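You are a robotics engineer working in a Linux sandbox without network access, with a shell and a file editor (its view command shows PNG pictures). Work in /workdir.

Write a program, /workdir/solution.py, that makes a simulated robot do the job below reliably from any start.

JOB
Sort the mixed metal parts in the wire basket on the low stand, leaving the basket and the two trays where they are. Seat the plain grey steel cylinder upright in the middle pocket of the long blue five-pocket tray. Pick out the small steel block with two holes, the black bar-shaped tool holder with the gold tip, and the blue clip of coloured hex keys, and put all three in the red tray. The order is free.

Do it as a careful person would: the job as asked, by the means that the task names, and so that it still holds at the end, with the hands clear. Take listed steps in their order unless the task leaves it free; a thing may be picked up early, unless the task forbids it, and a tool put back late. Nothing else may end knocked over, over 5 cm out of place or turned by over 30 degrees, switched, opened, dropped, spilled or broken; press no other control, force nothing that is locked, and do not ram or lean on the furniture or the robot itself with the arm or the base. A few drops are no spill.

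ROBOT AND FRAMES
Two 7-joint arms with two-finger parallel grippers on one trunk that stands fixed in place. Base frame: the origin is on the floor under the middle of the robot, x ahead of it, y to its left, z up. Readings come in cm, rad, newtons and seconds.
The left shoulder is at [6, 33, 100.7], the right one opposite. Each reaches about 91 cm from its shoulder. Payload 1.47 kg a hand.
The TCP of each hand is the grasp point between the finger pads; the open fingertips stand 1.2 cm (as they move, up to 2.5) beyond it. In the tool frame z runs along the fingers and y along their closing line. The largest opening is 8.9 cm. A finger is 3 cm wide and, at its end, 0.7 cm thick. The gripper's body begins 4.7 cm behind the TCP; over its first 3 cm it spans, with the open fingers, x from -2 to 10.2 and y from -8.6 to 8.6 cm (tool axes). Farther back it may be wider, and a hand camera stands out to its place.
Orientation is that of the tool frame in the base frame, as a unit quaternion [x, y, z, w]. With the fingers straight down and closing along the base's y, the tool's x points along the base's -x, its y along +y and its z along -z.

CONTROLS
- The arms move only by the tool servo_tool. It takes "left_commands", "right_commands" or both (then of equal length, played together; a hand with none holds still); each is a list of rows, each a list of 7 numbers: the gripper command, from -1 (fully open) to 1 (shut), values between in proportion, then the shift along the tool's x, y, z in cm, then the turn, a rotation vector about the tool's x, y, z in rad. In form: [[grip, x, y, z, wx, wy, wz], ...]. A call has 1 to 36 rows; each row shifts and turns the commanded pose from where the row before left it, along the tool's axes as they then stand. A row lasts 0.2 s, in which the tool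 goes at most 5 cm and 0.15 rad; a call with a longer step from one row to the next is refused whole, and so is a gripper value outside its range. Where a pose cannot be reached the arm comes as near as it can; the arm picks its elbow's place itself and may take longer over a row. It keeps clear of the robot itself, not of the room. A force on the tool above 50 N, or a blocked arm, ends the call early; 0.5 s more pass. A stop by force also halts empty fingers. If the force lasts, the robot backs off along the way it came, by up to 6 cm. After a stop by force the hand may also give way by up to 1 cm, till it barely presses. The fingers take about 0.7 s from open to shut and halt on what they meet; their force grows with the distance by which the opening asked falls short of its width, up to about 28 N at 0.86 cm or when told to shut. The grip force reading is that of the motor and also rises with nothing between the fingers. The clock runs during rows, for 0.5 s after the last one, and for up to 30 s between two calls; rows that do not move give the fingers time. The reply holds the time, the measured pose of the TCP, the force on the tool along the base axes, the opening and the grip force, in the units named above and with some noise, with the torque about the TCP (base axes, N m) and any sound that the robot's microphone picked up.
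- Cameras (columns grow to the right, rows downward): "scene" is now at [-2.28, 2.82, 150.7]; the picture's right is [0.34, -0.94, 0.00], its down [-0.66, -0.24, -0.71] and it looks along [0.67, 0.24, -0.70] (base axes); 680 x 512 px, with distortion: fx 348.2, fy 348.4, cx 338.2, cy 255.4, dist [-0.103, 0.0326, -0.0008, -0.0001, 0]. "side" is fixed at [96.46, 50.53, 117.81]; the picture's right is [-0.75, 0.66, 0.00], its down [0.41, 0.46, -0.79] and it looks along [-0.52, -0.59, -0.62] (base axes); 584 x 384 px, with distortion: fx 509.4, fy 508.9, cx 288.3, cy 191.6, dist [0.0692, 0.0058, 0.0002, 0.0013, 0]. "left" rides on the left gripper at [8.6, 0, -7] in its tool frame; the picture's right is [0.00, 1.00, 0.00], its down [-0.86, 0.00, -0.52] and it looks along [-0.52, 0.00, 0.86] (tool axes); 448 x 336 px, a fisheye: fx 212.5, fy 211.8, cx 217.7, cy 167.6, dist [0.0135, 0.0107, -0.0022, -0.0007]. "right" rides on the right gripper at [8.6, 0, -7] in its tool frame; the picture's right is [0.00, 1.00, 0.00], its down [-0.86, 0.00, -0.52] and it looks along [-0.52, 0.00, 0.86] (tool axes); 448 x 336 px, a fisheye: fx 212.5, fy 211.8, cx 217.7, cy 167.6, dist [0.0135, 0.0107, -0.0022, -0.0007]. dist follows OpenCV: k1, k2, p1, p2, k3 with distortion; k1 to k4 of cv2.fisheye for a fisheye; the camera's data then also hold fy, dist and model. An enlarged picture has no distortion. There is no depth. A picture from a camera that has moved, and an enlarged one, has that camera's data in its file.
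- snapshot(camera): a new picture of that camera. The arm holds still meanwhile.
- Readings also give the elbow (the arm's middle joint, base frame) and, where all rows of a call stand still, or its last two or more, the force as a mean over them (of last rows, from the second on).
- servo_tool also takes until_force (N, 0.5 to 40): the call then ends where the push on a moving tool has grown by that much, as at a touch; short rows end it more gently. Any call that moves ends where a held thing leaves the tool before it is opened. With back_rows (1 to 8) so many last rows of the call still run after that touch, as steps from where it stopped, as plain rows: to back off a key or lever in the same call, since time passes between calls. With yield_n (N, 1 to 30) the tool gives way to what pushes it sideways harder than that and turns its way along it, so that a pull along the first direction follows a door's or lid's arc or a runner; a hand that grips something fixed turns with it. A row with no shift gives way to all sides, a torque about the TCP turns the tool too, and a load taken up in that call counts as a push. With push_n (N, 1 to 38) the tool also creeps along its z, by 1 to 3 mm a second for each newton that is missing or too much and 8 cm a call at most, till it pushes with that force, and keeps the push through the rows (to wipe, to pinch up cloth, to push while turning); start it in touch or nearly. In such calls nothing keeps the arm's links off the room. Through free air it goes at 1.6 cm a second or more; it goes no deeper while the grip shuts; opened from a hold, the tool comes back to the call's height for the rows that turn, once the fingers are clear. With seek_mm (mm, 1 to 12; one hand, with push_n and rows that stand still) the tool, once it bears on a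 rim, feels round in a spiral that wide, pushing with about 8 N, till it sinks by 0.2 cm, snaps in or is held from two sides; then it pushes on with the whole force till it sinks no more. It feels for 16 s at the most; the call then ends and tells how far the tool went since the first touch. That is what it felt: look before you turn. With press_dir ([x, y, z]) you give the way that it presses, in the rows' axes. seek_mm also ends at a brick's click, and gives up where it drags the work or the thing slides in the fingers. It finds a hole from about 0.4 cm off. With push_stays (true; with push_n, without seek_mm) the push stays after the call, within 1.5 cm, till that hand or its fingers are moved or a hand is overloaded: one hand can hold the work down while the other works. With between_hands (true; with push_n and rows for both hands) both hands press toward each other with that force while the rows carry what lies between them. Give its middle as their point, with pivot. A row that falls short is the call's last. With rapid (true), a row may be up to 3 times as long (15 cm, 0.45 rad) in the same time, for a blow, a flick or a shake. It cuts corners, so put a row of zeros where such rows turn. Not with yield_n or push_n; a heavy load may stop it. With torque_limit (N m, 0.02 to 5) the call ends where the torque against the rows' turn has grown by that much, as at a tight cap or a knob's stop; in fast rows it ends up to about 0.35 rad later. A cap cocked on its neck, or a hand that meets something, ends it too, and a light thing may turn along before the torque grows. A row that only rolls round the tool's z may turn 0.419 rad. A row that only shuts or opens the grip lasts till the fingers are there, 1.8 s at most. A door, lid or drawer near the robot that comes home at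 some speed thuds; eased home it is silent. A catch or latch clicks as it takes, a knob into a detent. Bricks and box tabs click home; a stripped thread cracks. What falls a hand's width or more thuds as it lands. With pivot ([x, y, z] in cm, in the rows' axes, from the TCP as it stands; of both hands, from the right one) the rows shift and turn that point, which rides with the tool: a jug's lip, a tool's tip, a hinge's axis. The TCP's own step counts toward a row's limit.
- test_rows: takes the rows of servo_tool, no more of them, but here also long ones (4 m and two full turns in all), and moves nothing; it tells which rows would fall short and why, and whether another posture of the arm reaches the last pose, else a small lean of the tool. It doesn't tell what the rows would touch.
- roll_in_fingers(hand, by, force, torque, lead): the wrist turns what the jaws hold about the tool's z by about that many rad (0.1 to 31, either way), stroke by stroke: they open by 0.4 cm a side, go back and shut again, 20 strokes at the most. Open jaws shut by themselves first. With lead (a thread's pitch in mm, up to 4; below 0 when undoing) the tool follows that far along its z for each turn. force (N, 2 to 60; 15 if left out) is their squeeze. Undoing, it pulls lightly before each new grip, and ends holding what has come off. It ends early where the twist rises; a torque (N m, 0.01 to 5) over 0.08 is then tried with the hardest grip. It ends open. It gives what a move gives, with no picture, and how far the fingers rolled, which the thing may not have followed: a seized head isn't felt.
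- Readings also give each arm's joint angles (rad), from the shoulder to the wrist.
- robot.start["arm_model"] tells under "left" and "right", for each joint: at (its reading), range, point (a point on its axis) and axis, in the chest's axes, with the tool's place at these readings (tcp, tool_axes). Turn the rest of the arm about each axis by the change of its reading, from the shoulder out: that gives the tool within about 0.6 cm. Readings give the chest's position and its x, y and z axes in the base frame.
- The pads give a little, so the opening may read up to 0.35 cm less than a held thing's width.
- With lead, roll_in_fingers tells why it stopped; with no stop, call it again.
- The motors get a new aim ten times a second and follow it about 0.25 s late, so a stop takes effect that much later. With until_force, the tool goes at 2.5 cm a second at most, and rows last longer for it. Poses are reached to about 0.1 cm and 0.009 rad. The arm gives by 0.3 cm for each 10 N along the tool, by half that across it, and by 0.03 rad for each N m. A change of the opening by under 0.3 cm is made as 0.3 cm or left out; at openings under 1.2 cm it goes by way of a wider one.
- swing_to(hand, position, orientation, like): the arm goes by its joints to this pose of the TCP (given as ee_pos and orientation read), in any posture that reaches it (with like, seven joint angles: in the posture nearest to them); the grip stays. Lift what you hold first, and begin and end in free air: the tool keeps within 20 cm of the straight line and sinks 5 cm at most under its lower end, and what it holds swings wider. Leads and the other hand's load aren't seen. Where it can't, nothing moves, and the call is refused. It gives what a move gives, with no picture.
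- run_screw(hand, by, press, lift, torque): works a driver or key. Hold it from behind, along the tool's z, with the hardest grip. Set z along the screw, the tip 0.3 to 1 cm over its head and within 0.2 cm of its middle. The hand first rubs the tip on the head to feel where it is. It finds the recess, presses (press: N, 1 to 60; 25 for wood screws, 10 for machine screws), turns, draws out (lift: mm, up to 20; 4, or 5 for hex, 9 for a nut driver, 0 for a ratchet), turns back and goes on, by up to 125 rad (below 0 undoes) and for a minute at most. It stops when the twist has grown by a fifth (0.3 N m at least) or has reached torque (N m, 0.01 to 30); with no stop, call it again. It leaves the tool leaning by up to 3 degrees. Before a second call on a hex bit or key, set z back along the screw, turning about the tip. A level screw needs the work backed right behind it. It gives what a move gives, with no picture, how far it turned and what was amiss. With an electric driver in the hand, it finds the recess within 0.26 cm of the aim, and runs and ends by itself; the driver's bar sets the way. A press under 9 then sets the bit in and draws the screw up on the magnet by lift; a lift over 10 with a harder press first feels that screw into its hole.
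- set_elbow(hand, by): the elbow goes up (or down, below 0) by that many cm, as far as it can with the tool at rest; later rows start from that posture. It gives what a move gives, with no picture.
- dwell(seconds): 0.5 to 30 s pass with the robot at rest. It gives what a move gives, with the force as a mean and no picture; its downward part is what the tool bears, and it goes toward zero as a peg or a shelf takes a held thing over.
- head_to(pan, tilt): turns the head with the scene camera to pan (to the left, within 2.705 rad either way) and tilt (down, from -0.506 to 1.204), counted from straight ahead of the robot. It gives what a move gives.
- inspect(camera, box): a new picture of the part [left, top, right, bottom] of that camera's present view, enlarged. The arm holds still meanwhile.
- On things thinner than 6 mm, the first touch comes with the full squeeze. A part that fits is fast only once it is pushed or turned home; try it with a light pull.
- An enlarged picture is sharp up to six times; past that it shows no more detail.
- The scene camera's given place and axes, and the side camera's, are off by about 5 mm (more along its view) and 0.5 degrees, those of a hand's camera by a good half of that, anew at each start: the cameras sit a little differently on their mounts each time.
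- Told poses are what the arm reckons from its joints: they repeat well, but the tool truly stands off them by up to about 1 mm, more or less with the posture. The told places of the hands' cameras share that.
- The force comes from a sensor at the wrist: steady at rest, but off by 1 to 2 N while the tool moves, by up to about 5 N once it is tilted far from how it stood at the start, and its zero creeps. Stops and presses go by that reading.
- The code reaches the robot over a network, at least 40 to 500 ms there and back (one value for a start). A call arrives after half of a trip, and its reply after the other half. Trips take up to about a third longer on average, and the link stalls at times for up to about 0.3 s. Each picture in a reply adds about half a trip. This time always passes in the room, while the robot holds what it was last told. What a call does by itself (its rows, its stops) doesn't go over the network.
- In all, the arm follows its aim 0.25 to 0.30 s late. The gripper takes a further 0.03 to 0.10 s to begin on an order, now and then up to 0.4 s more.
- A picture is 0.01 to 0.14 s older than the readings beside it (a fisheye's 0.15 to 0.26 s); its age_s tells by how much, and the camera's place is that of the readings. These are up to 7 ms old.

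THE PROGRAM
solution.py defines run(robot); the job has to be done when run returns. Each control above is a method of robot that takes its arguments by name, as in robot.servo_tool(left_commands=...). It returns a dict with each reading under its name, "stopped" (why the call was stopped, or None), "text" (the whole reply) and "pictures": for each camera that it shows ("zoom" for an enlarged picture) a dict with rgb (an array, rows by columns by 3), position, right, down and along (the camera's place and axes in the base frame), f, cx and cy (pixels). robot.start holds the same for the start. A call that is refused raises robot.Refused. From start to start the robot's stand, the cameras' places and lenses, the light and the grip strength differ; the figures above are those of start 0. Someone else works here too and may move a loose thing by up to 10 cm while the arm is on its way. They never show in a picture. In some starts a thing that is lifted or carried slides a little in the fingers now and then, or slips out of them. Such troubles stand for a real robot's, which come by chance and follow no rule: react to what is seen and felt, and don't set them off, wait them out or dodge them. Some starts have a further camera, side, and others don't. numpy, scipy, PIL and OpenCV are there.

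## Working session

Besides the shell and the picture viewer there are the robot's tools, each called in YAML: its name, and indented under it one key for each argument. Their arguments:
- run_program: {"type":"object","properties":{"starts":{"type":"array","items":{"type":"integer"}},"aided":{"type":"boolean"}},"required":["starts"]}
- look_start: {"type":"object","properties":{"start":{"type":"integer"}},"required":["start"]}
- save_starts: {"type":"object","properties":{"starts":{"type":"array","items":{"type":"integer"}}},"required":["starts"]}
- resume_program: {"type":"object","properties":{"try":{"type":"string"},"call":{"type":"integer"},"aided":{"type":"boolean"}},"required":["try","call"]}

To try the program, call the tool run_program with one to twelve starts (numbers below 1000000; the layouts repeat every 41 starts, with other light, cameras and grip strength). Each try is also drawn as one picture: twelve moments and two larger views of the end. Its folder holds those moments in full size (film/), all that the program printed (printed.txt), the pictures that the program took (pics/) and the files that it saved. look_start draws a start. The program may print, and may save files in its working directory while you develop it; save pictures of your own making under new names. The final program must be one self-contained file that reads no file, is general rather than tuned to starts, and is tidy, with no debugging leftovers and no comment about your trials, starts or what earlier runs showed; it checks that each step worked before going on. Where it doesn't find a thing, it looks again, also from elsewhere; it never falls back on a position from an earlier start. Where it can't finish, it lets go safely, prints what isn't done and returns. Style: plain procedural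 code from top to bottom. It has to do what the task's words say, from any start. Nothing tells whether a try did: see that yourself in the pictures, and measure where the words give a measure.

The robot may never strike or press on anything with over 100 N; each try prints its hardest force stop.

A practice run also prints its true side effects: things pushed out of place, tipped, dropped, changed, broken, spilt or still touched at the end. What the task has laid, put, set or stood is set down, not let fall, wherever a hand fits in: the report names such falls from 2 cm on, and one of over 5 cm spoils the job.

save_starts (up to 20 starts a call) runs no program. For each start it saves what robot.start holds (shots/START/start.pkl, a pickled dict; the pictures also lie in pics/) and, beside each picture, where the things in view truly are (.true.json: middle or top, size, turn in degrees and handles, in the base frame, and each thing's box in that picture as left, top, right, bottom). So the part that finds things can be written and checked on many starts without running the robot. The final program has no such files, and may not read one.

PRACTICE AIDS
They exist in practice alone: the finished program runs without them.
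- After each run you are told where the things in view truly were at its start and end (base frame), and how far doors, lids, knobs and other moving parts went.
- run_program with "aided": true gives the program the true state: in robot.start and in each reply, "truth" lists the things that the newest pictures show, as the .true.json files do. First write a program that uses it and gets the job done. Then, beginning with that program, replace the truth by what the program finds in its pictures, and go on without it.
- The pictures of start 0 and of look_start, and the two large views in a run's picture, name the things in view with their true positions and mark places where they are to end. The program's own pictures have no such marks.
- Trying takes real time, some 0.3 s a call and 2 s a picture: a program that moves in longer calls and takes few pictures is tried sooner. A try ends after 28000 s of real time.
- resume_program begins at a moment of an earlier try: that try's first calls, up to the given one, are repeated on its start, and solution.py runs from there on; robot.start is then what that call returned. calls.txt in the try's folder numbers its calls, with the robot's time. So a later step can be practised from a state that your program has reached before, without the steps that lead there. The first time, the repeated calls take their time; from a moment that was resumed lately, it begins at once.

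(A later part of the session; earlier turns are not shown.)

```bash
cd /workdir && sed -n 420,860p solution.py
```

```text
    return pose


def project(picture, camera, points):
    """The pixels at which a camera in this pose sees the points."""
    local = carried(np.linalg.inv(camera), points)
    if picture.get("model") == "fisheye":
        angle = np.arctan2(np.linalg.norm(local[..., :2], axis=-1, keepdims=True), local[..., 2:])
        flat = unit(local[..., :2]) * angle * np.polyval([*picture["dist"][::-1], 1], angle ** 2)
    else:
        flat = local[..., :2] / np.maximum(local[..., 2:], 0.1)
    return flat * [picture["f"], picture.get("fy", picture["f"])] + [picture["cx"], picture["cy"]]


def colour_maps(rgb, scale):
    """How much each pixel looks like each of the COLOURS, at scale pixels per cm; steel is plainer than mesh."""
    def above(value, level, spread):
        return np.clip(0.5 + (value - level) / spread, 0, 1)

    def disc(size):
        return cv2.getStructuringElement(cv2.MORPH_ELLIPSE, (2 * max(int(size * scale / 2), 2) + 1,) * 2)

    r, g, b = cv2.split(cv2.GaussianBlur(rgb, (0, 0), max(0.6, 0.03 * scale)))
    grey = (r + g + b) / 3
    red, blue = above((r - g - abs(g - b)) / (r + 25), 0.2, 0.2), above((b - r) / (b + 150), 0.1, 0.05)
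    yellow = above((np.minimum(r, g) - b) / (r + 40), 0.25, 0.16)
    green = above((g - np.maximum(r, b)) / (g + 40), 0.12, 0.1)
    wires = cv2.morphologyEx(grey, cv2.MORPH_TOPHAT, disc(0.45)) / (grey + 25)
    mesh = cv2.morphologyEx(cv2.morphologyEx(wires, cv2.MORPH_CLOSE, disc(0.65)), cv2.MORPH_OPEN, disc(0.45))
    plain = 1 - np.max([above(mesh / (np.percentile(mesh, 80) + 0.01), 0.42, 0.4), red, blue, yellow, green], 0)
    dark = plain * above(4 * (b - g) - g, -30, 24) * above(-g, -90, 20)
    shine = above(cv2.morphologyEx(grey, cv2.MORPH_TOPHAT, disc(2.2)), 60, 100) * above(grey, 130, 100)
    return cv2.merge([red, blue, yellow, plain, dark, shine, above(-grey, -25, 50)])


def view_of(job, camera, picture, distance):
    """A picture balanced on its grey parts, with its camera's pose, its colour maps, and the hand that is in it."""
    rgb = picture["rgb"].astype(np.float32)
    neutral = rgb[np.ptp(rgb, axis=2) < 0.3 * rgb.max(2)]
    rgb *= 128 / neutral[neutral[:, 1] >= np.median(neutral[:, 1])].mean(0)
    hand = []
    if camera in SHOULDER:
        hand = [(job.tool[camera] @ shift(*middle), half + 0.15)
                for middle, half in zip(*hand_shape(job.now[camera + "_width"]))]
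    return SimpleNamespace(picture=picture, pose=camera_pose(picture) @ job.mounts.get(camera, np.eye(4)), hand=hand,
                           rgb=np.sqrt(rgb / 255), maps=colour_maps(rgb, picture["f"] / distance))


def sample(view, image, points):
    """The image's values at points of the room; not a number where they are outside the picture."""
    pixels = project(view.picture, view.pose, points).astype(np.float32)
    values = cv2.remap(image, pixels.reshape(-1, *pixels.shape[-2:]), None, cv2.INTER_LINEAR, borderValue=[np.nan] * 4)
    return values.reshape(*pixels.shape[:-1], -1)


def covered(view, points, boxes, depth):
    """Which points' lines of sight meet a box before this share of the way to them."""
    found = np.zeros(points.shape[:-1], bool)
    for pose, half in boxes:
        eye = (view.pose[:3, 3] - pose[:3, 3]) @ pose[:3, :3]
        way = (points - view.pose[:3, 3]) @ pose[:3, :3] + 1e-9
        middle, spread = -eye / way, np.abs(half / way)
        enter = (middle - spread).max(-1)
        found |= (enter > 0) & (enter < np.minimum((middle + spread).min(-1), depth))
    return found


# ---------------------------------------------------------------- fitting a thing's edges to pictures


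def edge_clues(job, view, name, pose, offsets, fine):
    """For each visible run of edge: how much the picture changes at offsets across it, how a step of the pose
    moves it, and its length; also the length of all runs in the picture, hidden or not.

    A coarse look wants the thing's colour to end at its outline; a fine one takes any change at any edge.
    """
    points, normals, lengths, colours = job.edges[name]
    points, normals = carried(pose, points), normals @ pose[:3, :3].T
    sight = unit(points - view.pose[:3, 3])
    front = np.sum(normals[:, :2] * sight[:, None], -1) < 0
    bend = np.sum(normals[:, 0] * normals[:, 1], -1)
    seen = (front[:, 0] != front[:, 1]) | (front.all(1) & ((bend > 0.999) | (fine & (bend < 0.5))))
    seen &= (fine | (colours != COLOURS.index("any"))[:, None]) & np.isfinite(sample(view, view.rgb, points)[..., 0])
    if name == "keys" and abs(pose[2, 1]) > 0.7:
        # When the clip lies on its side, its upper plate hides most of the rest.
        seen[seen] = ~covered(view, points[seen], [(pose, SIZE[name] / 2 - [0.15, 0.3, 0.15])], 1.0)
    total = lengths @ seen.mean(1)
    seen[seen] = ~covered(view, points[seen], view.hand, np.inf)
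    for other in job.poses.keys() - {name}:
        blends = not fine and other in ALIKE.get(name, ())
        depth = np.where(blends & (colours == colours[0]), np.inf, 0.99).repeat(seen.sum(1))
        seen[seen] = ~covered(view, points[seen], thing_boxes(other, job.poses[other]), depth)
    keep = seen.sum(1) > RUN / 2
    if not keep.any():
        return np.zeros((0, len(offsets))), np.zeros((0, 6)), np.zeros(0), [total]
    points, share = points[keep], (seen[keep] / seen[keep].sum(1, keepdims=True))[..., None]
    outward = unit(np.cross(np.gradient(points, axis=1), sight[keep]))
    outward *= np.where(np.sum(outward * normals[keep, 2], -1, keepdims=True) < 0, -1, 1)
    strips = points[:, :, None] + outward[:, :, None] * offsets[:, None]
    if fine:
        values = sample(view, view.rgb, strips)
        roughness = np.abs(np.diff(values, axis=1, prepend=values[:, 1:2])).mean(-1, keepdims=True)
        profile = np.sum(np.concatenate([values, 3 * roughness], -1) * share[..., None], 1)
        change = np.linalg.norm(gaussian_filter1d(profile, 2.5, 1, order=1, mode="nearest"), axis=-1) * 25
    else:
        profile = np.sum(sample(view, view.maps, strips)[np.arange(keep.sum()), :, :, colours[keep]] * share, 1)
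        change = -gaussian_filter1d(profile, 2.5, 1, order=1, mode="nearest") * 6.3
    slopes = np.sum(np.concatenate([outward, np.cross(points - pose[:3, 3], outward)], -1) * share, 1)
    return np.clip(np.nan_to_num(change), 0, 1), slopes, (lengths * seen.mean(1))[keep], [total]


def all_clues(job, views, *details):
    return map(np.concatenate, zip(*(edge_clues(job, view, *details) for view in views)))


def fit(job, views, name, pose, freedom, reaches=COARSE + FINE):
    """Move a pose, by the steps in the rows of freedom, till the thing's edges meet those in the views."""
    for reach in reaches:
        offsets = np.linspace(-reach, reach, 41)
        change, slopes, lengths, _ = all_clues(job, views, name, pose, offsets, reach in FINE)
        peaks = change * (change == maximum_filter1d(change, 5, 1))
        peaks[:, [0, -1]] = 0
        slopes, step = slopes @ freedom.T, np.zeros(len(freedom))
        for spread in np.geomspace(reach, reach / 5, 6):
            weights = peaks * np.exp(-0.5 * ((offsets - (slopes @ step)[:, None]) / spread) ** 2)
            weighted = slopes.T * lengths * weights.max(1) ** 2
            step = np.linalg.solve(weighted @ slopes + 0.1 * np.eye(len(step)), weighted @ offsets[weights.argmax(1)])
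        pose = nudged(pose, step @ freedom)
    return pose


def match(job, views, name, pose):
    """How well the thing's outline and edges in this pose show in the views, from 0 to 1."""
    score = 1.0
    for fine in (False, True):
        offsets = np.linspace(-1, 1, 41) * (0.7 if fine else 1)
        change, _, lengths, totals = all_clues(job, views, name, pose, offsets, fine)
        score *= change[:, 20] @ lengths / (0.7 * lengths.sum() + 0.3 * totals.sum() + 2)
    return np.sqrt(score)


def search(job, views, name, frame, area, size):
    """The pose in the frame's level plane, within the area, in which a flat outline of this size is seen best."""
    cell = 0.8 if name == "basket" else 0.3
    grid = np.stack(np.meshgrid(*(np.arange(-half, half, cell) for half in area), [0.0]), -1)[:, :, 0]
    points, layers = carried(frame, grid), []
    for view in views:
        layer = sample(view, view.maps, points)
        own = layer[..., job.edges[name][3][0]]
        for other in job.poses.keys() & ALIKE.get(name, ()):
            own *= ~covered(view, points, thing_boxes(other, job.poses[other]), np.inf)
        layers.append(np.maximum(own, layer[..., job.edges[name][3][-1] % len(layer.T)]) if name == "keys" else own)
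    seen = np.float32(np.nansum(layers, 0) / np.maximum(np.isfinite(layers).sum(0), 1))
    count = int(np.hypot(size[0], size[1]) / 2 / cell) + 5
    patch = np.stack(np.meshgrid(*[np.arange(-count, count + 1) * cell] * 2), -1)
    radius = size[0] / 2 if size[0] == size[1] else 0.0
    best = -np.inf, None
    for yaw in [0.0] if radius else np.arange(0, np.pi, min(6 * cell / size[0], 0.15)):
        beyond = np.abs(patch @ turn(z=yaw)[:2, :2]) - size[:2] / 2 + radius
        distance = (np.linalg.norm(beyond, axis=-1) - radius if radius else beyond.max(-1)) / (1.4 * cell)
        weights = np.exp(-distance ** 2 / 2) * (1 - distance ** 2 if name == "basket" else -distance)
        scores = cv2.filter2D(seen, -1, weights / np.abs(weights).sum(), borderType=cv2.BORDER_CONSTANT)
        if scores.max() > best[0]:
            best = scores.max(), frame @ shift(*grid.reshape(-1, 3)[scores.argmax()]) @ turn(z=yaw)
    return best


def resting(job, name, pose):
    """The pose nearest to this one in which the thing lies flat on the basket's floor or on a tray's."""
    level = job.basket[2, 3]
    if name in PARTS and any(tray in job.poses and is_over(job, tray, pose) for tray in TRAYS):
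        level += FLOOR
    top = lying_frames(name, pose)[0][0][:3, 2]
    flat = nudged(pose, np.r_[0, 0, 0, unit(np.cross(top, UP)) * np.arccos(min(top[2], 1))])
    return raised(flat, level + half_height(name, flat) - flat[2, 3])


def is_over(job, tray, poses):
    return np.all(np.abs((np.linalg.inv(job.poses[tray]) @ poses)[..., :2, 3]) < SIZE[tray][:2] / 2, axis=-1)


def farthest_move(name, pose, other):
    """How far apart two poses of a thing are at its corners, or for the cylinder at the ends of its axis."""
    corners = CORNERS * SIZE[name] / 2 * (UP if name == "cylinder" else 1)
    return np.linalg.norm(carried(pose, corners) - carried(other, corners), axis=1).max()


def locate(job, views, name, expected):
    """A thing's pose in the basket and how well it shows.

    It is taken to lie flat unless that fits clearly worse, and much worse if nothing is near that could prop it up.
    """
    def score(pose):
        return match(job, views, name, pose)

    ways, flips = [turn()], [turn()]
    if name == "cylinder":
        ways += [turn(y=np.pi / 2)]
    elif name in PARTS:
        ways, flips = ways + [turn(x=np.pi / 2)], [turn(x=x) @ turn(z=z) for x, z in product((0, np.pi), repeat=2)]
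    guesses = [] if expected is None else [expected]
    for way, level in product(ways, (0.0, 2.0) if name in PARTS else (0.0,)):
        size = np.abs(way[:3, :3].round()) @ SIZE[name]
        top = search(job, views, name, raised(job.basket, level + size[2]), RIM[:2] - 1, size)[1]
        guesses += [raised(top, -size[2] / 2) @ way]
    flats, loose = [], []
    for guess in guesses:
        for found, pose, freedom in ((flats, resting(job, name, guess), FLAT), (loose, guess, FREE)):
            pose = fit(job, views, name, pose, FLAT, COARSE)
            found.append(fit(job, views, name, max((pose @ flip for flip in flips), key=score), freedom))
    loose = max(loose, key=score)
    flat = max(flats + [fit(job, views, name, resting(job, name, loose), FLAT)], key=score)
    if name == "block" and score(flat) < CLEAR:
        on_end = [resting(job, name, shift(*carried(flat, [x, 0, 0])) @ turn(z=z) @ turn(y=np.pi / 2))
                  for x, z in product((-1.5, 0.0, 1.5), np.arange(0, 2 * np.pi, 0.7))]
        pose, better = refit(job, views, name, on_end, FLAT)
        if better > max(CLEAR, score(loose)):
            return pose, better
    propped = thing_gaps(name, loose[None], surroundings(job, without=[name], room=0.8)[1:]).min() < 0
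    if farthest_move(name, loose, flat) < 0.8 or score(flat) > (0.87 if propped else 0.72) * score(loose):
        return flat, score(flat)
    return loose, score(loose)


def refit(job, views, name, guesses, freedom):
    """The best of the fits that start at these poses, and how well it shows."""
    poses = [fit(job, views, name, pose, freedom, reaches) for pose in guesses for reaches in (FINE, COARSE + FINE)]
    scores = [match(job, views, name, pose) for pose in poses]
    return poses[np.argmax(scores)], max(scores)


def locate_held(job, view, name, tool, expected):
    """The pose of a thing between the pads, where it can slide down and swing."""
    view, pads = SimpleNamespace(**{**vars(view), "hand": []}), tool @ shift(z=1.5)
    across = np.r_[tool[:3, 1], 0, 0, 0]
    ahead = np.r_[unit(np.cross(tool[:3, 1], UP)), 0, 0, 0]
    swing = np.r_[np.cross(tool[:3, 1], (expected - pads)[:3, 3]), tool[:3, 1]]
    steady, score = refit(job, [view], name, [expected], np.array([ahead, across]))
    guesses = [raised(pads @ turn(y=angle) @ np.linalg.inv(pads) @ expected, -slide)
               for angle, slide in product((0, 0.25, -0.25, 0.5, -0.5), (0, 0.9, 1.8))]
    loose, better = refit(job, [view], name, guesses, np.array([across, FREE[2], 0.3 * swing]))
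    return steady if score > 0.87 * better else loose

# ---------------------------------------------------------------- choosing grasps and places


def tightness(spare, enough):
    """A cost that grows from 0 to 1 as the spare room shrinks from enough to nothing."""
    return np.clip(1 - spare / enough, 0, 1) ** 2


def shunning(job, tool):
    """A cost for coming near the poses of the tool at which a step has failed."""
    return sum(weight * np.exp(-np.sum((difference(tool, failed) / [1, 1, 1, 0.15, 0.15, 0.15]) ** 2))
               for failed, weight in job.failures)


def pad_depth(width, tilt):
    """How far the pads' lowest corner is below the TCP."""
    return fingertip(width) * np.cos(tilt) + PAD_HALF * abs(np.sin(tilt))


def hold_cost(name, size, tool):
    """How poorly the pads hold a thing, given the tool's pose in one of the thing's lying frames."""
    across, along = np.meshgrid(np.linspace(-1.45, 1.45, 15), fingertip(size[1]) - np.linspace(0.1, 4.0, 20))
    pad = carried(tool, np.column_stack([across.ravel(), 0 * across.ravel(), along.ravel()]))[:, [0, 2]]
    face, least = size[[0, 2]] / 2, 2.0
    if name == "cylinder":
        face, least = np.where(face > 2.5, face, 0.3), 1.3
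    patch = pad[np.all(np.abs(pad) <= face, axis=1)]
    area = len(patch) * 0.0425
    if area < least:
        return np.inf
    middle = patch.mean(0)
    twist = WEIGHT[name] * abs(middle[0]) / np.linalg.norm(patch - middle, axis=1).mean()
    return np.inf if twist > 18 else twist / 18 + (least / area) ** 2


def holds(name, pose):
    """The ways in which the pads could take a thing in this pose.

    Each has its cost, the tool's pose, the width between the pads, and the thing's pose in the tool's frame.
    """
    found = []
    for frame, size in lying_frames(name, pose):
        if size[1] > 6:
            continue
        standing = size[2] > 5
        offsets = (-1.2, -0.6, 0.0) if name == "cylinder" and standing else np.arange(-size[0] / 2 - 1, 3, 0.4)
        lifts = (2.4, 3.0) if standing else (0.3, 0.8, 1.3, 1.8)
        for tilt, offset, lift in product(TILTS, offsets, lifts):
            local = shift(offset, 0, lift + pad_depth(size[1], tilt) - size[2] / 2) @ lean(tilt)
            cost = hold_cost(name, size, local) + 0.3 * abs(tilt) + AWKWARD * (size[1] > 5)
            if np.isfinite(cost):
                tool = frame @ local
                found.append(SimpleNamespace(cost=cost, tool=tool, width=size[1], held=np.linalg.inv(tool) @ pose))
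    return found


def grasps(job, name, hand):
    """Those holds that this hand reaches and has room for, cheapest first, each with the opening to come with."""
    boxes, options = surroundings(job, without=[name]), holds(name, job.poses[name])
    boxes += [(*box, -0.1) for box in thing_boxes(name, job.poses[name])]
    tools = np.array([option.tool for option in options])
    reach, found = spare_reach(hand, tools), []
    for play, width in product((1.6, 0.7), {option.width for option in options}):
        todo = np.flatnonzero((reach > 0) & [option.width == width for option in options])
        room = np.min([hand_gaps(job, hand, raised(tools[todo], rise), width + spare, boxes)
                       for rise, spare in [(0, 0.3), *product(RISES, [play])]], 0)
        for i, spare in zip(todo[room > 0], room[room > 0]):
            options[i].cost += tightness(reach[i], 1.5) + 0.5 * tightness(spare, 0.3) + 0.5 * (play < 1)
            options[i].cost += shunning(job, tools[i])
            options[i].opening = width + play
            found.append(options[i])
            reach[i] = -1
    return sorted(found, key=lambda grasp: grasp.cost)


def tray_frame(job):
    """A frame on the red tray's floor, with x along the tray and away from the right shoulder."""
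    frame = job.poses["red"] @ shift(z=FLOOR - SIZE["red"][2] / 2)
    if frame[:3, 0] @ (frame[:3, 3] - SHOULDER["right"]) < 0:
        frame = frame @ turn(z=np.pi)
    return frame


def tray_corners(job, name):
    return carried(np.linalg.inv(tray_frame(job)) @ job.poses[name], CORNERS * SIZE[name] / 2)


def tray_width(job, name):
    """The length of that side of a part which lies most nearly across the red tray."""
    return SIZE[name][np.abs(tray_frame(job)[:3, 1] @ job.poses[name][:3, :3]).argmax()]


def wall_gap(job, name):
    """How much room a part in the red tray would free by lying flush against its wall."""
    return SIZE["red"][1] / 2 - WALL - tray_width(job, name) - np.min(TRAY_SIDE[name] * tray_corners(job, name)[:, 1])


def resting_ways(name, pose):
    """Turns of a thing's own frame that lay it lengthwise along x, the same side up as now unless it stands on end."""
    ways = [(np.linalg.inv(frame) @ pose, size) for frame, size in lying_frames(name, pose)]
    lying = [(way, size) for way, size in ways if size[0] == size.max()]
    return lying or [(turn(y=np.pi / 2) @ way, size[::-1]) for way, size in ways]


def tray_places(job, name):
    """Poses for a part in the red tray, with their costs and the height each is let go above its rest.

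    The three parts only just fit side by side: the clip goes forward by one wall, the block back by the
    other, and the holder, nose first, between them. Lower places are always preferred.
    """
    frame, inside = tray_frame(job), SIZE["red"][:2] / 2 - WALL
    others = [(*box, 0.0) for other in PARTS if other != name and other in job.poses
              for box in thing_boxes(other, job.poses[other])]
    side = TRAY_SIDE.get(name, 0)
    poses, costs, drops = [], [], []
    for way, size in resting_ways(name, job.poses[name]):
        length, across = inside[0] - size[0] / 2 - 0.4, inside[1] - size[1] / 2 - 1.9
        for pitch, yaw in np.radians(list(product(TRAY_PITCH[name], TRAY_YAW[name]))):
            grid = np.array(list(product(np.linspace(-length, length, 26 if side else 6),
                                         np.linspace(-across, across, 5 if side else 37))))
            low = size[0] / 2 * np.sin(pitch) + size[2] / 2 * np.cos(pitch)
            turned = turn(z=yaw) @ turn(y=pitch) @ way
            level = np.array([frame @ shift(x, y, low) @ turned for x, y in grid])
            rest, spare = np.full(len(grid), 9.0), np.zeros(len(grid))
            for height in np.arange(4.0, -0.01, -0.2):
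                room = thing_gaps(name, raised(level, height), others)
                free = (room > -0.08) & ((rest <= height + 0.21) | (height > 3.99))
                rest[free], spare[free] = height, room[free]
            cost = 3 * rest + 6 * pitch + abs(yaw) - 3 * np.minimum(spare, 0.4)
            if side:
                cost += (2.0 if side > 0 else 0.4) * (length - side * grid[:, 0]) + 0.5 * (across - side * grid[:, 1])
                cost += 8 * max(-side * yaw, 0)
            for drop in (0.0, 0.6, 1.2):
                poses += [raised(pose, height + drop) for pose, height in zip(level[rest < 5], rest[rest < 5])]
                costs += list(cost[rest < 5] + 2 * drop)
                drops += [drop] * np.sum(rest < 5)
    return np.array(poses), np.array(costs), np.array(drops)


def pocket_pose(job):
    """The cylinder's pose when it is seated in the middle pocket."""
    return job.poses["blue"] @ shift(z=FLOOR + (SIZE["cylinder"][2] - SIZE["blue"][2]) / 2)


def final_places(job, name):
    if name != "cylinder":
        return tray_places(job, name)
    seat = shift(*pocket_pose(job)[:3, 3])
    poses = np.array([seat @ turn(z=z) @ turn(x=x) for z in np.radians(range(0, 360, 5)) for x in (0, np.pi)])
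    return poses, np.zeros(len(poses)), np.zeros(len(poses))


def floor_places(job, name):
    """Free places on the basket's floor for a part.

    A cylinder that lies, or another part that stands on end, is tipped so far that it settles the usual way up.
    """
    ways = [way for way, _ in resting_ways(name, job.poses[name])]
    standing = abs(job.poses[name][2, SIZE[name].argmax()]) > 0.7
    if name == "cylinder":
        ways = [turn(), turn(x=np.pi)] if standing else [turn(y=-TIPPING) @ way for way in ways]
    else:
        ways = [turn(y=TIPPING - np.pi / 2) @ way for way in ways] if standing else ways[:1]
    poses = []
    for way, z in product(ways, np.radians(range(0, 360, 30))):
        turned = shift(z=half_height(name, way)) @ turn(z=z) @ way
        poses += [job.basket @ shift(x, y) @ turned for x in np.arange(-22, 23, 1.5) for y in np.arange(-10.5, 11, 1.5)]
    poses = np.array(poses)
    room = thing_gaps(name, poses, surroundings(job, without=[name], room=0.8)[1:])
    keep = (room > 0) & ~is_over(job, "red", poses)
    away = np.linalg.norm(poses[keep, :2, 3] - job.poses[name][:2, 3], axis=1)
    return poses[keep], 0.03 * away + tightness(room[keep], 1.5), np.zeros(keep.sum())


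def swing_between(tools, other):
    """The angle between the fingers' closing lines."""
    return np.arccos(np.clip(tools[..., :3, 1] @ other[:3, 1], -1, 1))


def best_pairs(job, name, hand, options, places, count=1, slack=0.0):
    """The cheapest pairs of a hold and a place where the hand reaches, fits and can open; slack eases the margins."""
    poses, place_costs, drops = places
    if not options or not len(poses):
        return []
    boxes = surroundings(job, without=[name], room=0.1)
    pairs = []
    for g, grasp in enumerate(options):
        tools = poses @ np.linalg.inv(grasp.held)
        reach = spare_reach(hand, tools) + slack
        cost = grasp.cost + place_costs + 0.7 * tightness(reach, 1.0) + 0.1 * swing_between(tools, grasp.tool)
        cost += tightness(-tools[:, 2, 2] - STEEP, np.cos(TILTS[-1]) - STEEP)
        pairs += [np.column_stack([cost, 0 * cost + g, np.arange(len(poses))])[reach > 0]]
    pairs = np.concatenate(pairs)
    pairs = pairs[np.argsort(pairs[:, 0])][:150000]
    to_tool = np.linalg.inv([option.held for option in options])
    found = []
    for start in range(0, len(pairs), 1500):
        if len(found) >= count and found[count - 1].cost < pairs[start, 0] + 0.2:
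```

```bash
cd /workdir && sed -n 860,1200p solution.py
```

```text
        if len(found) >= count and found[count - 1].cost < pairs[start, 0] + 0.2:
            break
        costs, g, p = pairs[start:start + 1500].T
        g, p = g.astype(int), p.astype(int)
        tools, widths = poses[p] @ to_tool[g], np.array([options[k].width for k in g])
        room = np.full(len(g), 9.0)
        for width, rise in product(set(widths), RISES):
            todo = (widths == width) & (room > 0)
            spare = hand_gaps(job, hand, raised(tools[todo], rise), width + RELEASE, boxes) + slack
            room[todo] = np.minimum(room[todo], spare)
        found += [SimpleNamespace(cost=costs[i] + tightness(room[i], 0.3), hand=hand, grasp=options[g[i]],
                                  tool=tools[i], pose=poses[p[i]], drop=drops[p[i]]) for i in np.flatnonzero(room > 0)]
        found.sort(key=lambda pair: pair.cost)
    return found[:count]


def relay_places(job, name, ideal):
    """Places on the basket's floor from which a part can be taken with one of the ideal holds."""
    poses, costs, drops = floor_places(job, name)
    onward = np.full(len(poses), np.inf)
    boxes = surroundings(job, without=[name])
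    for pair in ideal[:3]:
        for flip in (turn(), turn(z=np.pi), turn(x=np.pi), turn(y=np.pi)):
            tools = poses @ flip @ np.linalg.inv(pair.grasp.held)
            reach = spare_reach(pair.hand, tools)
            todo = np.flatnonzero(reach > 0.5)
            room = np.min([hand_gaps(job, pair.hand, raised(tools[todo], rise), pair.grasp.width + 2.6, boxes)
                           for rise in (0.6, HOVER)], 0)
            cost = pair.cost - ideal[0].cost + tightness(reach[todo], 2.5) + tightness(room, 0.8)
            cost += np.maximum(swing_between(tools[todo], pair.tool) - 0.7, 0)
            onward[todo] = np.minimum(onward[todo], np.where(room > 0, cost, np.inf))
    keep = np.isfinite(onward)
    return poses[keep], (costs + onward)[keep], drops[keep]


def plan_part(job, name, tolerance):
    """The next move for a part, if any: to its final place, or to a stop from which that can be done much better."""
    def cheapest(options, places, count=1):
        pairs = [pair for hand in SHOULDER for pair in best_pairs(job, name, hand, options[hand], places, count)]
        return sorted(pairs, key=lambda pair: pair.cost)

    options = {hand: grasps(job, name, hand) for hand in SHOULDER}
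    places = final_places(job, name)
    direct = cheapest(options, places)
    ideal = cheapest(dict.fromkeys(SHOULDER, holds(name, job.poses[name])), places, 10)
    if direct:
        # A wide turn on the way lets the elbow drift, so it is better made at a stop.
        cost = direct[0].cost + max(swing_between(direct[0].tool, direct[0].grasp.tool) - 0.7, 0)
        if not ideal or cost < ideal[0].cost + tolerance:
            return direct[0], None
    stops = relay_places(job, name, ideal) if ideal else floor_places(job, name)
    relay = cheapest({hand: options[hand][:150] for hand in SHOULDER}, stops)
    if relay:
        return relay[0], stops
    return direct[0] if direct else None, None


def plan_drag(job, name):
    """How to draw a part along the floor into the open with shut fingers pressed on its top, if that is of use."""
    pose, boxes = job.poses[name], surroundings(job, without=[name])
    if pose[2, 3] - half_height(name, pose) > job.basket[2, 3] + 0.3:
        return None
    frame, size = lying_frames(name, pose)[0]
    top, walls = carried(frame, size * UP / 2), [(*box, 0.0) for box in basket_boxes(job.basket)]
    hands = np.array([turn(z=z) @ lean(tilt) @ shift(np.sign(tilt) * PAD_HALF, 0, -fingertip(0))
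                      for z, tilt in product(np.radians(range(0, 360, 15)), TILTS)])
    found = []
    for angle, length in product(np.radians(range(0, 360, 15)), (3.0, 5.0, 8.0)):
        way = np.array([np.cos(angle), np.sin(angle), 0.0])
        path = np.array([shift(*(gone * way)) for gone in np.arange(length + 1)])
        room = thing_gaps(name, path @ pose, boxes[1:])
        crowding = tightness(room, 3.0) + tightness(thing_gaps(name, path @ pose, walls), 12.0)
        if room[1:].min() < min(room[0], 0) or crowding[-1] > crowding[0] - 0.1:
            continue
        starts = shift(*(top - way * size[:2].min() / 4)) @ hands
        ends = path[-1] @ starts
        for hand in SHOULDER:
            reach = np.minimum(spare_reach(hand, starts), spare_reach(hand, ends))
            spare = np.min([hand_gaps(job, hand, tools, 0.0, boxes)
                            for tools in (starts, raised(starts, HOVER), ends)], 0)
            costs = 2 * crowding[-1] + 0.05 * length + np.abs(hands[:, 2, 0])
            costs += tightness(reach, 2.0) + tightness(spare, 1.0)
            found += [SimpleNamespace(cost=costs[i], hand=hand, start=starts[i], step=path[-1])
                      for i in np.flatnonzero((reach > 0) & (spare > 0))]
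    return min(found, key=lambda plan: plan.cost + shunning(job, plan.start), default=None)


def plan_slide(job, name):
    """How to slide a part that lies in the red tray over to its wall, to make room for the next one.

    The hand either closes on wall and part together, one finger outside, or pushes with shut fingers.
    """
    side, frame = TRAY_SIDE[name], tray_frame(job)
    corners, width = tray_corners(job, name), tray_width(job, name)
    outside, far = SIZE["red"][1] / 2, (side * corners[:, 1]).min()
    span = outside - far + 0.8
    squeeze = (outside + 0.4 - span / 2, span), (outside - (width + WALL) / 2, width + WALL)
    push = (far - FINGER - 0.4, 0.0), (outside - WALL - width - FINGER + 0.4, 0.0)
    boxes, beside = surroundings(job, room=0.1), surroundings(job, without=["red", name], room=0.1)
    best = None
    for hand, way, tilt, x, lift in product(SHOULDER, (squeeze, push), TILTS, np.arange(-7, 7, 0.2), (0.3, 0.8, 1.3)):
        (first, wide), (last, narrow) = way
        tip = x + fingertip(narrow) * np.sin(tilt) + PAD_HALF * np.cos(tilt) * np.array([-1, 1])
        overlap = min(tip[1], corners[:, 0].max()) - max(tip[0], corners[:, 0].min())
        cost = 0.15 * abs(tip.mean() - corners[:, 0].mean()) + 0.3 * abs(tilt) + lift - 0.5 * overlap + (way is push)
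        if wide > FULL_OPENING or overlap < 1 or lift + 0.8 + 0.6 * (way is push) > corners[:, 2].max():
            continue
        start, end = (frame @ shift(x, side * y, lift + pad_depth(narrow, tilt)) @ lean(tilt) for y in (first, last))
        reach = spare_reach(hand, [start, end]).min()
        if reach > 0 and (not best or cost < best.cost):
            way_in, way_out = ([raised(tool, rise) for rise in RISES] for tool in (start, end))
            room = min(hand_gaps(job, hand, way_in, wide, boxes).min(),
                       hand_gaps(job, hand, way_out, min(narrow + 0.8, wide), beside).min())
            cost += tightness(reach, 0.5) + tightness(room, 0.3)
            if room > 0 and (not best or cost < best.cost):
                best = SimpleNamespace(cost=cost, hand=hand, start=start, end=end, wide=wide, narrow=narrow)
    return best

# ---------------------------------------------------------------- moving


def tool_pose(reading, hand):
    pose = shift(*reading[hand + "_ee_pos"])
    pose[:3, :3] = Rotation.from_quat(reading[hand + "_orientation"]).as_matrix()
    return pose


def grip_command(opening):
    return float(np.clip(1 - 2 * opening / FULL_OPENING, -1, 1))


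def set_opening(job, hand, opening):
    """Open or close the fingers, and tell how far apart they are then."""
    job.opening[hand] = opening
    job.now = job.robot.servo_tool(**{hand + "_commands": [[grip_command(opening)] + [0.0] * 6] * 3})
    return job.now[hand + "_width"]


def move(job, hand, way, guard=None, step=3.0, opening=None):
    """Go straight through the poses of the way, and tell whether the last one was reached.

    With a guard, the hand stops where it meets that force. With an opening, the fingers go there meanwhile.
    """
    poses = [job.tool[hand]]
    for goal in way:
        poses += between(poses[-1], goal, step, 0.12)
    openings = np.linspace(job.opening[hand], job.opening[hand] if opening is None else opening, len(poses))
    job.opening[hand] = openings[-1]
    rows = []
    for before, after, width in zip(poses, poses[1:] + poses[-1:], [*openings[1:], openings[-1]]):
        rows.append([grip_command(width), *map(float, difference(np.eye(4), np.linalg.inv(before) @ after))])
    for first in range(0, len(rows), 36):
        job.now = job.robot.servo_tool(**{hand + "_commands": rows[first:first + 36]},
                                       **({"until_force": guard} if guard else {}))
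        if job.now["stopped"]:
            break
    job.tool[hand] = tool_pose(job.now, hand)
    if job.load and job.load.hand == hand:
        job.poses[job.load.name] = job.tool[hand] @ job.load.held
        if abs(job.now[hand + "_width"] - job.load.width) > 0.5:
            raise Slip(f"the {WORDS[job.load.name]} has slipped from the fingers")
    error = difference(job.tool[hand], way[-1])
    return not job.now["stopped"] and np.linalg.norm(error[:3]) < 1.0 and np.linalg.norm(error[3:]) < 0.05


def route(job, hand, goal):
    """The lowest way up, across and down that the arm reaches and that keeps hand and load clear."""
    start, load = job.tool[hand], job.load if job.load and job.load.hand == hand else None
    width, joints = load.width if load else job.opening[hand], np.array(job.now[hand + "_joint angles"])

    def clear(poses, room, sag):
        boxes = surroundings(job, without=[load.name] if load else [], room=room)
        spare = min(spare_reach(hand, poses).min() + 0.2, hand_gaps(job, hand, poses, width, boxes).min() + 0.1)
        return spare > 0 and (not load or thing_gaps(load.name, raised(poses, -sag) @ load.held, boxes).min() > 0)

    for lift, inward, about in product(np.arange(0, 20), (0, 4, 8), (0, np.pi)):
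        level = max(start[2, 3], goal[2, 3]) + lift
        first, last = raised(start, level - start[2, 3]), raised(goal, level - goal[2, 3])
        middle = nudged(first, difference(first, last) / 2)
        middle = nudged(middle, np.r_[inward * unit(SHOULDER[hand] - middle[:3, 3]) * [1, 1, 0], 0, 0, about])
        across = [first] + between(first, middle, 1.5, 0.1) + between(middle, last, 1.5, 0.1)
        upright = [raised(end, rise) for end in (start, goal) for rise in np.arange(HOVER, level - end[2, 3], 1.5)]
        way = [first, middle, last, goal]
        if clear(np.array(across), 0.9, SAG) and clear(np.array(upright + [first]), 0.0, 0.0):
            if arm_room(job, hand, joints, [start] + way) > min(0.0, arm_room(job, hand, joints, [start] * 2) - 0.1):
                return way
    raise Trouble(f"the {hand} hand finds no free way")


def travel(job, hand, goal):
    """Go to a pose by a free route, feeling the way wherever the hand is down among the things."""
    way = route(job, hand, goal)
    low = job.basket[2, 3] + 12
    if way[0][2, 3] < low:
        legs = [(way[:1], None), (way[1:], BUMP)]
    elif goal[2, 3] < low:
        legs = [(way[:3] + [raised(goal, low - goal[2, 3])], None), ([goal], BUMP)]
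    else:
        legs = [(way, None)]
    for leg, guard in legs:
        if not move(job, hand, leg, guard):
            raise Trouble(f"the {hand} hand was stopped on its way")


def swing(job, hand, tool, like):
    job.now = job.robot.swing_to(hand=hand, position=tool[:3, 3].tolist(), like=list(map(float, like)),
                                 orientation=Rotation.from_matrix(tool[:3, :3]).as_quat().tolist())
    job.tool[hand] = tool_pose(job.now, hand)


def approach(job, hand, work, opening):
    """Go to the first of the poses of some work; high above it, set the elbow so that the wrist stays clear in all."""
    gate = raised(work[0], job.basket[2, 3] + GATE_HEIGHT - work[0][2, 3])
    travel(job, hand, gate)
    set_opening(job, hand, opening)
    joints = np.array(job.now[hand + "_joint angles"])
    options = [joints] + postures(job, hand, joints)
    rooms = np.array([arm_room(job, hand, option, [gate] + work) for option in options])
    costs = [0.6 * abs(option[2]) + 0.3 * (option is not joints) for option in options]
    best = np.argmax(np.minimum(rooms, 2.0) - costs)
    if rooms[best] < 0:
        raise Trouble(f"the {hand} wrist would come too near the basket")
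    if best:
        swing(job, hand, gate, options[best])
    travel(job, hand, work[0])


def rise(job, hand, height=HOVER):
    if not move(job, hand, [raised(job.tool[hand], height)], step=1.0):
        raise Trouble(f"the {hand} hand was stopped on its way up")


def lower(job, hand, tool, beyond, way=()):
    """Go down a way to a pose, and up to so far beyond, until something is felt; tell how high above it that is."""
    if move(job, hand, [*way, raised(tool, 0.6)], TOUCH, step=0.4):
        move(job, hand, [raised(tool, -beyond)], TOUCH, step=0.12)
    return job.tool[hand][2, 3] - tool[2, 3]


def parked(hand):
    return shift(42, SHOULDER[hand][1], PARK_HEIGHT) @ lean(0)


def lift_out(job, hand):
    move(job, hand, [raised(job.tool[hand], max(PARK_HEIGHT - job.tool[hand][2, 3], 0))])
    if job.tool[hand][2, 3] < PARK_HEIGHT - 3:
        raise Trouble(f"the {hand} hand does not get up high enough")


def park(job, hand):
    """Lift a hand straight up, and swing it aside into the arm's usual posture; if refused, start from higher up."""
    lift_out(job, hand)
    for _ in range(4):
        try:
            return swing(job, hand, parked(hand), ELBOW_UP)
        except job.robot.Refused:
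            job.now = job.robot.set_elbow(hand=hand, by=30)
            rise(job, hand, 3.0)
    raise Trouble(f"the {hand} arm finds no way into its usual posture")


def ready_arms(job):
    """Lift both hands and elbows, draw the hands back out of the head's view, and turn their cameras ahead."""
    for hand in SHOULDER:
        lift_out(job, hand)
        job.now = job.robot.set_elbow(hand=hand, by=30)
    for hand in SHOULDER:
        move(job, hand, [shift(*(parked(hand) - job.tool[hand])[:3, 3]) @ job.tool[hand]])
        park(job, hand)


def use_hand(job, hand):
    """Only one hand is over the basket at a time."""
    if job.hand != hand:
        park(job, job.hand)
        job.hand = hand

# ---------------------------------------------------------------- looking


def camera_mount(job, hand):
    """The told pose of a hand's camera in the tool's frame."""
    return np.linalg.inv(tool_pose(job.robot.start, hand)) @ camera_pose(job.robot.start["pictures"][hand])


def zoom(job, hand, points):
    """An enlarged view, by a hand's camera, of the part of its picture that holds these points."""
    lens = job.robot.start["pictures"][hand]
    pixels, frame = project(lens, job.tool[hand] @ camera_mount(job, hand), points), np.array(lens["rgb"].shape[1::-1])
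    low, high = np.maximum(pixels.min(0), 0), np.minimum(pixels.max(0), frame)
    side = int(np.clip((high - low).max(), 100, frame.min()))
    corner = np.clip((low + high - side) / 2, 0, frame - side).astype(int)
    picture = job.robot.inspect(camera=hand, box=[*corner.tolist(), *(corner + side).tolist()])["pictures"]["zoom"]
    return view_of(job, hand, picture, picture["position"][2] - job.basket[2, 3])


def around(job, name, margin):
    """The corners of a thing and its surroundings; of the long tray only its three middle pockets."""
    return carried(job.poses[name], CORNERS * (np.minimum(SIZE[name] / 2, 8.5) + [margin, margin, 0]))


def find_basket(job):
    """Turn the head till it sees a basket's rim with both trays inside."""
    for pan, tilt in HEAD_TURNS:
        job.now = job.robot.head_to(pan=pan, tilt=tilt)
        rows, columns = job.robot.start["pictures"]["scene"]["rgb"].shape[:2]
        box = [columns // 6, rows // 6, columns * 5 // 6, rows * 5 // 6]
        views = [view_of(job, "scene", job.robot.inspect(camera="scene", box=box)["pictures"]["zoom"], 115)]
        rims = [search(job, views, "basket", shift(65, 0, height), (60, 75), 2 * RIM) for height in range(45, 90, 3)]
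        poses = [fit(job, views, "basket", raised(rim, -RIM[2]), LEVEL, WIDE)
                 for _, rim in sorted(rims, key=lambda found: -found[0])[:4]]
        basket = max(poses, key=lambda pose: match(job, views, "basket", pose))
        if all(search(job, views, tray, raised(basket, SIZE[tray][2]), RIM[:2], SIZE[tray])[0] > 0.1 for tray in TRAYS):
            job.basket = basket if basket[:3, 1] @ (basket[:3, 3] - SHOULDER["right"]) > 0 else basket @ turn(z=np.pi)
            return
    raise Trouble("the basket with the two trays is not to be seen")


def calibrate(job, hand):
    """Find where a hand's camera really sits, from how it sees the open fingers against several backgrounds."""
    mount, views = camera_mount(job, hand), []
    for tilt in (0.8, 0.6, 0.4):
        move(job, hand, [parked(hand) @ turn(y=tilt)], opening=FULL_OPENING)
        views.append(zoom(job, hand, carried(job.tool[hand], CORNERS * [2, 6, 2])))
        views[-1].pose, views[-1].hand = mount, []
    move(job, hand, [parked(hand)])
    fingers = fit(job, views, "fingers", np.eye(4), FREE[:3], (*COARSE, 0.5, 0.5, 0.25))
    if np.linalg.norm(fingers[:3, 3]) < 1.2:
        job.mounts[hand] = np.linalg.inv(fingers @ mount) @ mount


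def viewpoint(job, x, y, height=26.0):
    """A pose from which the right hand's camera looks down into the basket, drawn in to where the arm reaches."""
    tool = job.basket @ shift(x, y, height) @ turn(z=np.pi / 2) @ lean(0.44)
    inward = unit((SHOULDER["right"] - tool[:3, 3]) * [1, 1, 0])
    poses = np.array([shift(*(inward * way)) @ tool for way in range(30)])
    return poses[np.argmax(spare_reach("right", poses) >= 2)]


def measure_basket(job):
    """The head tells the basket's place only roughly; measure its rim with the right hand's camera."""
```

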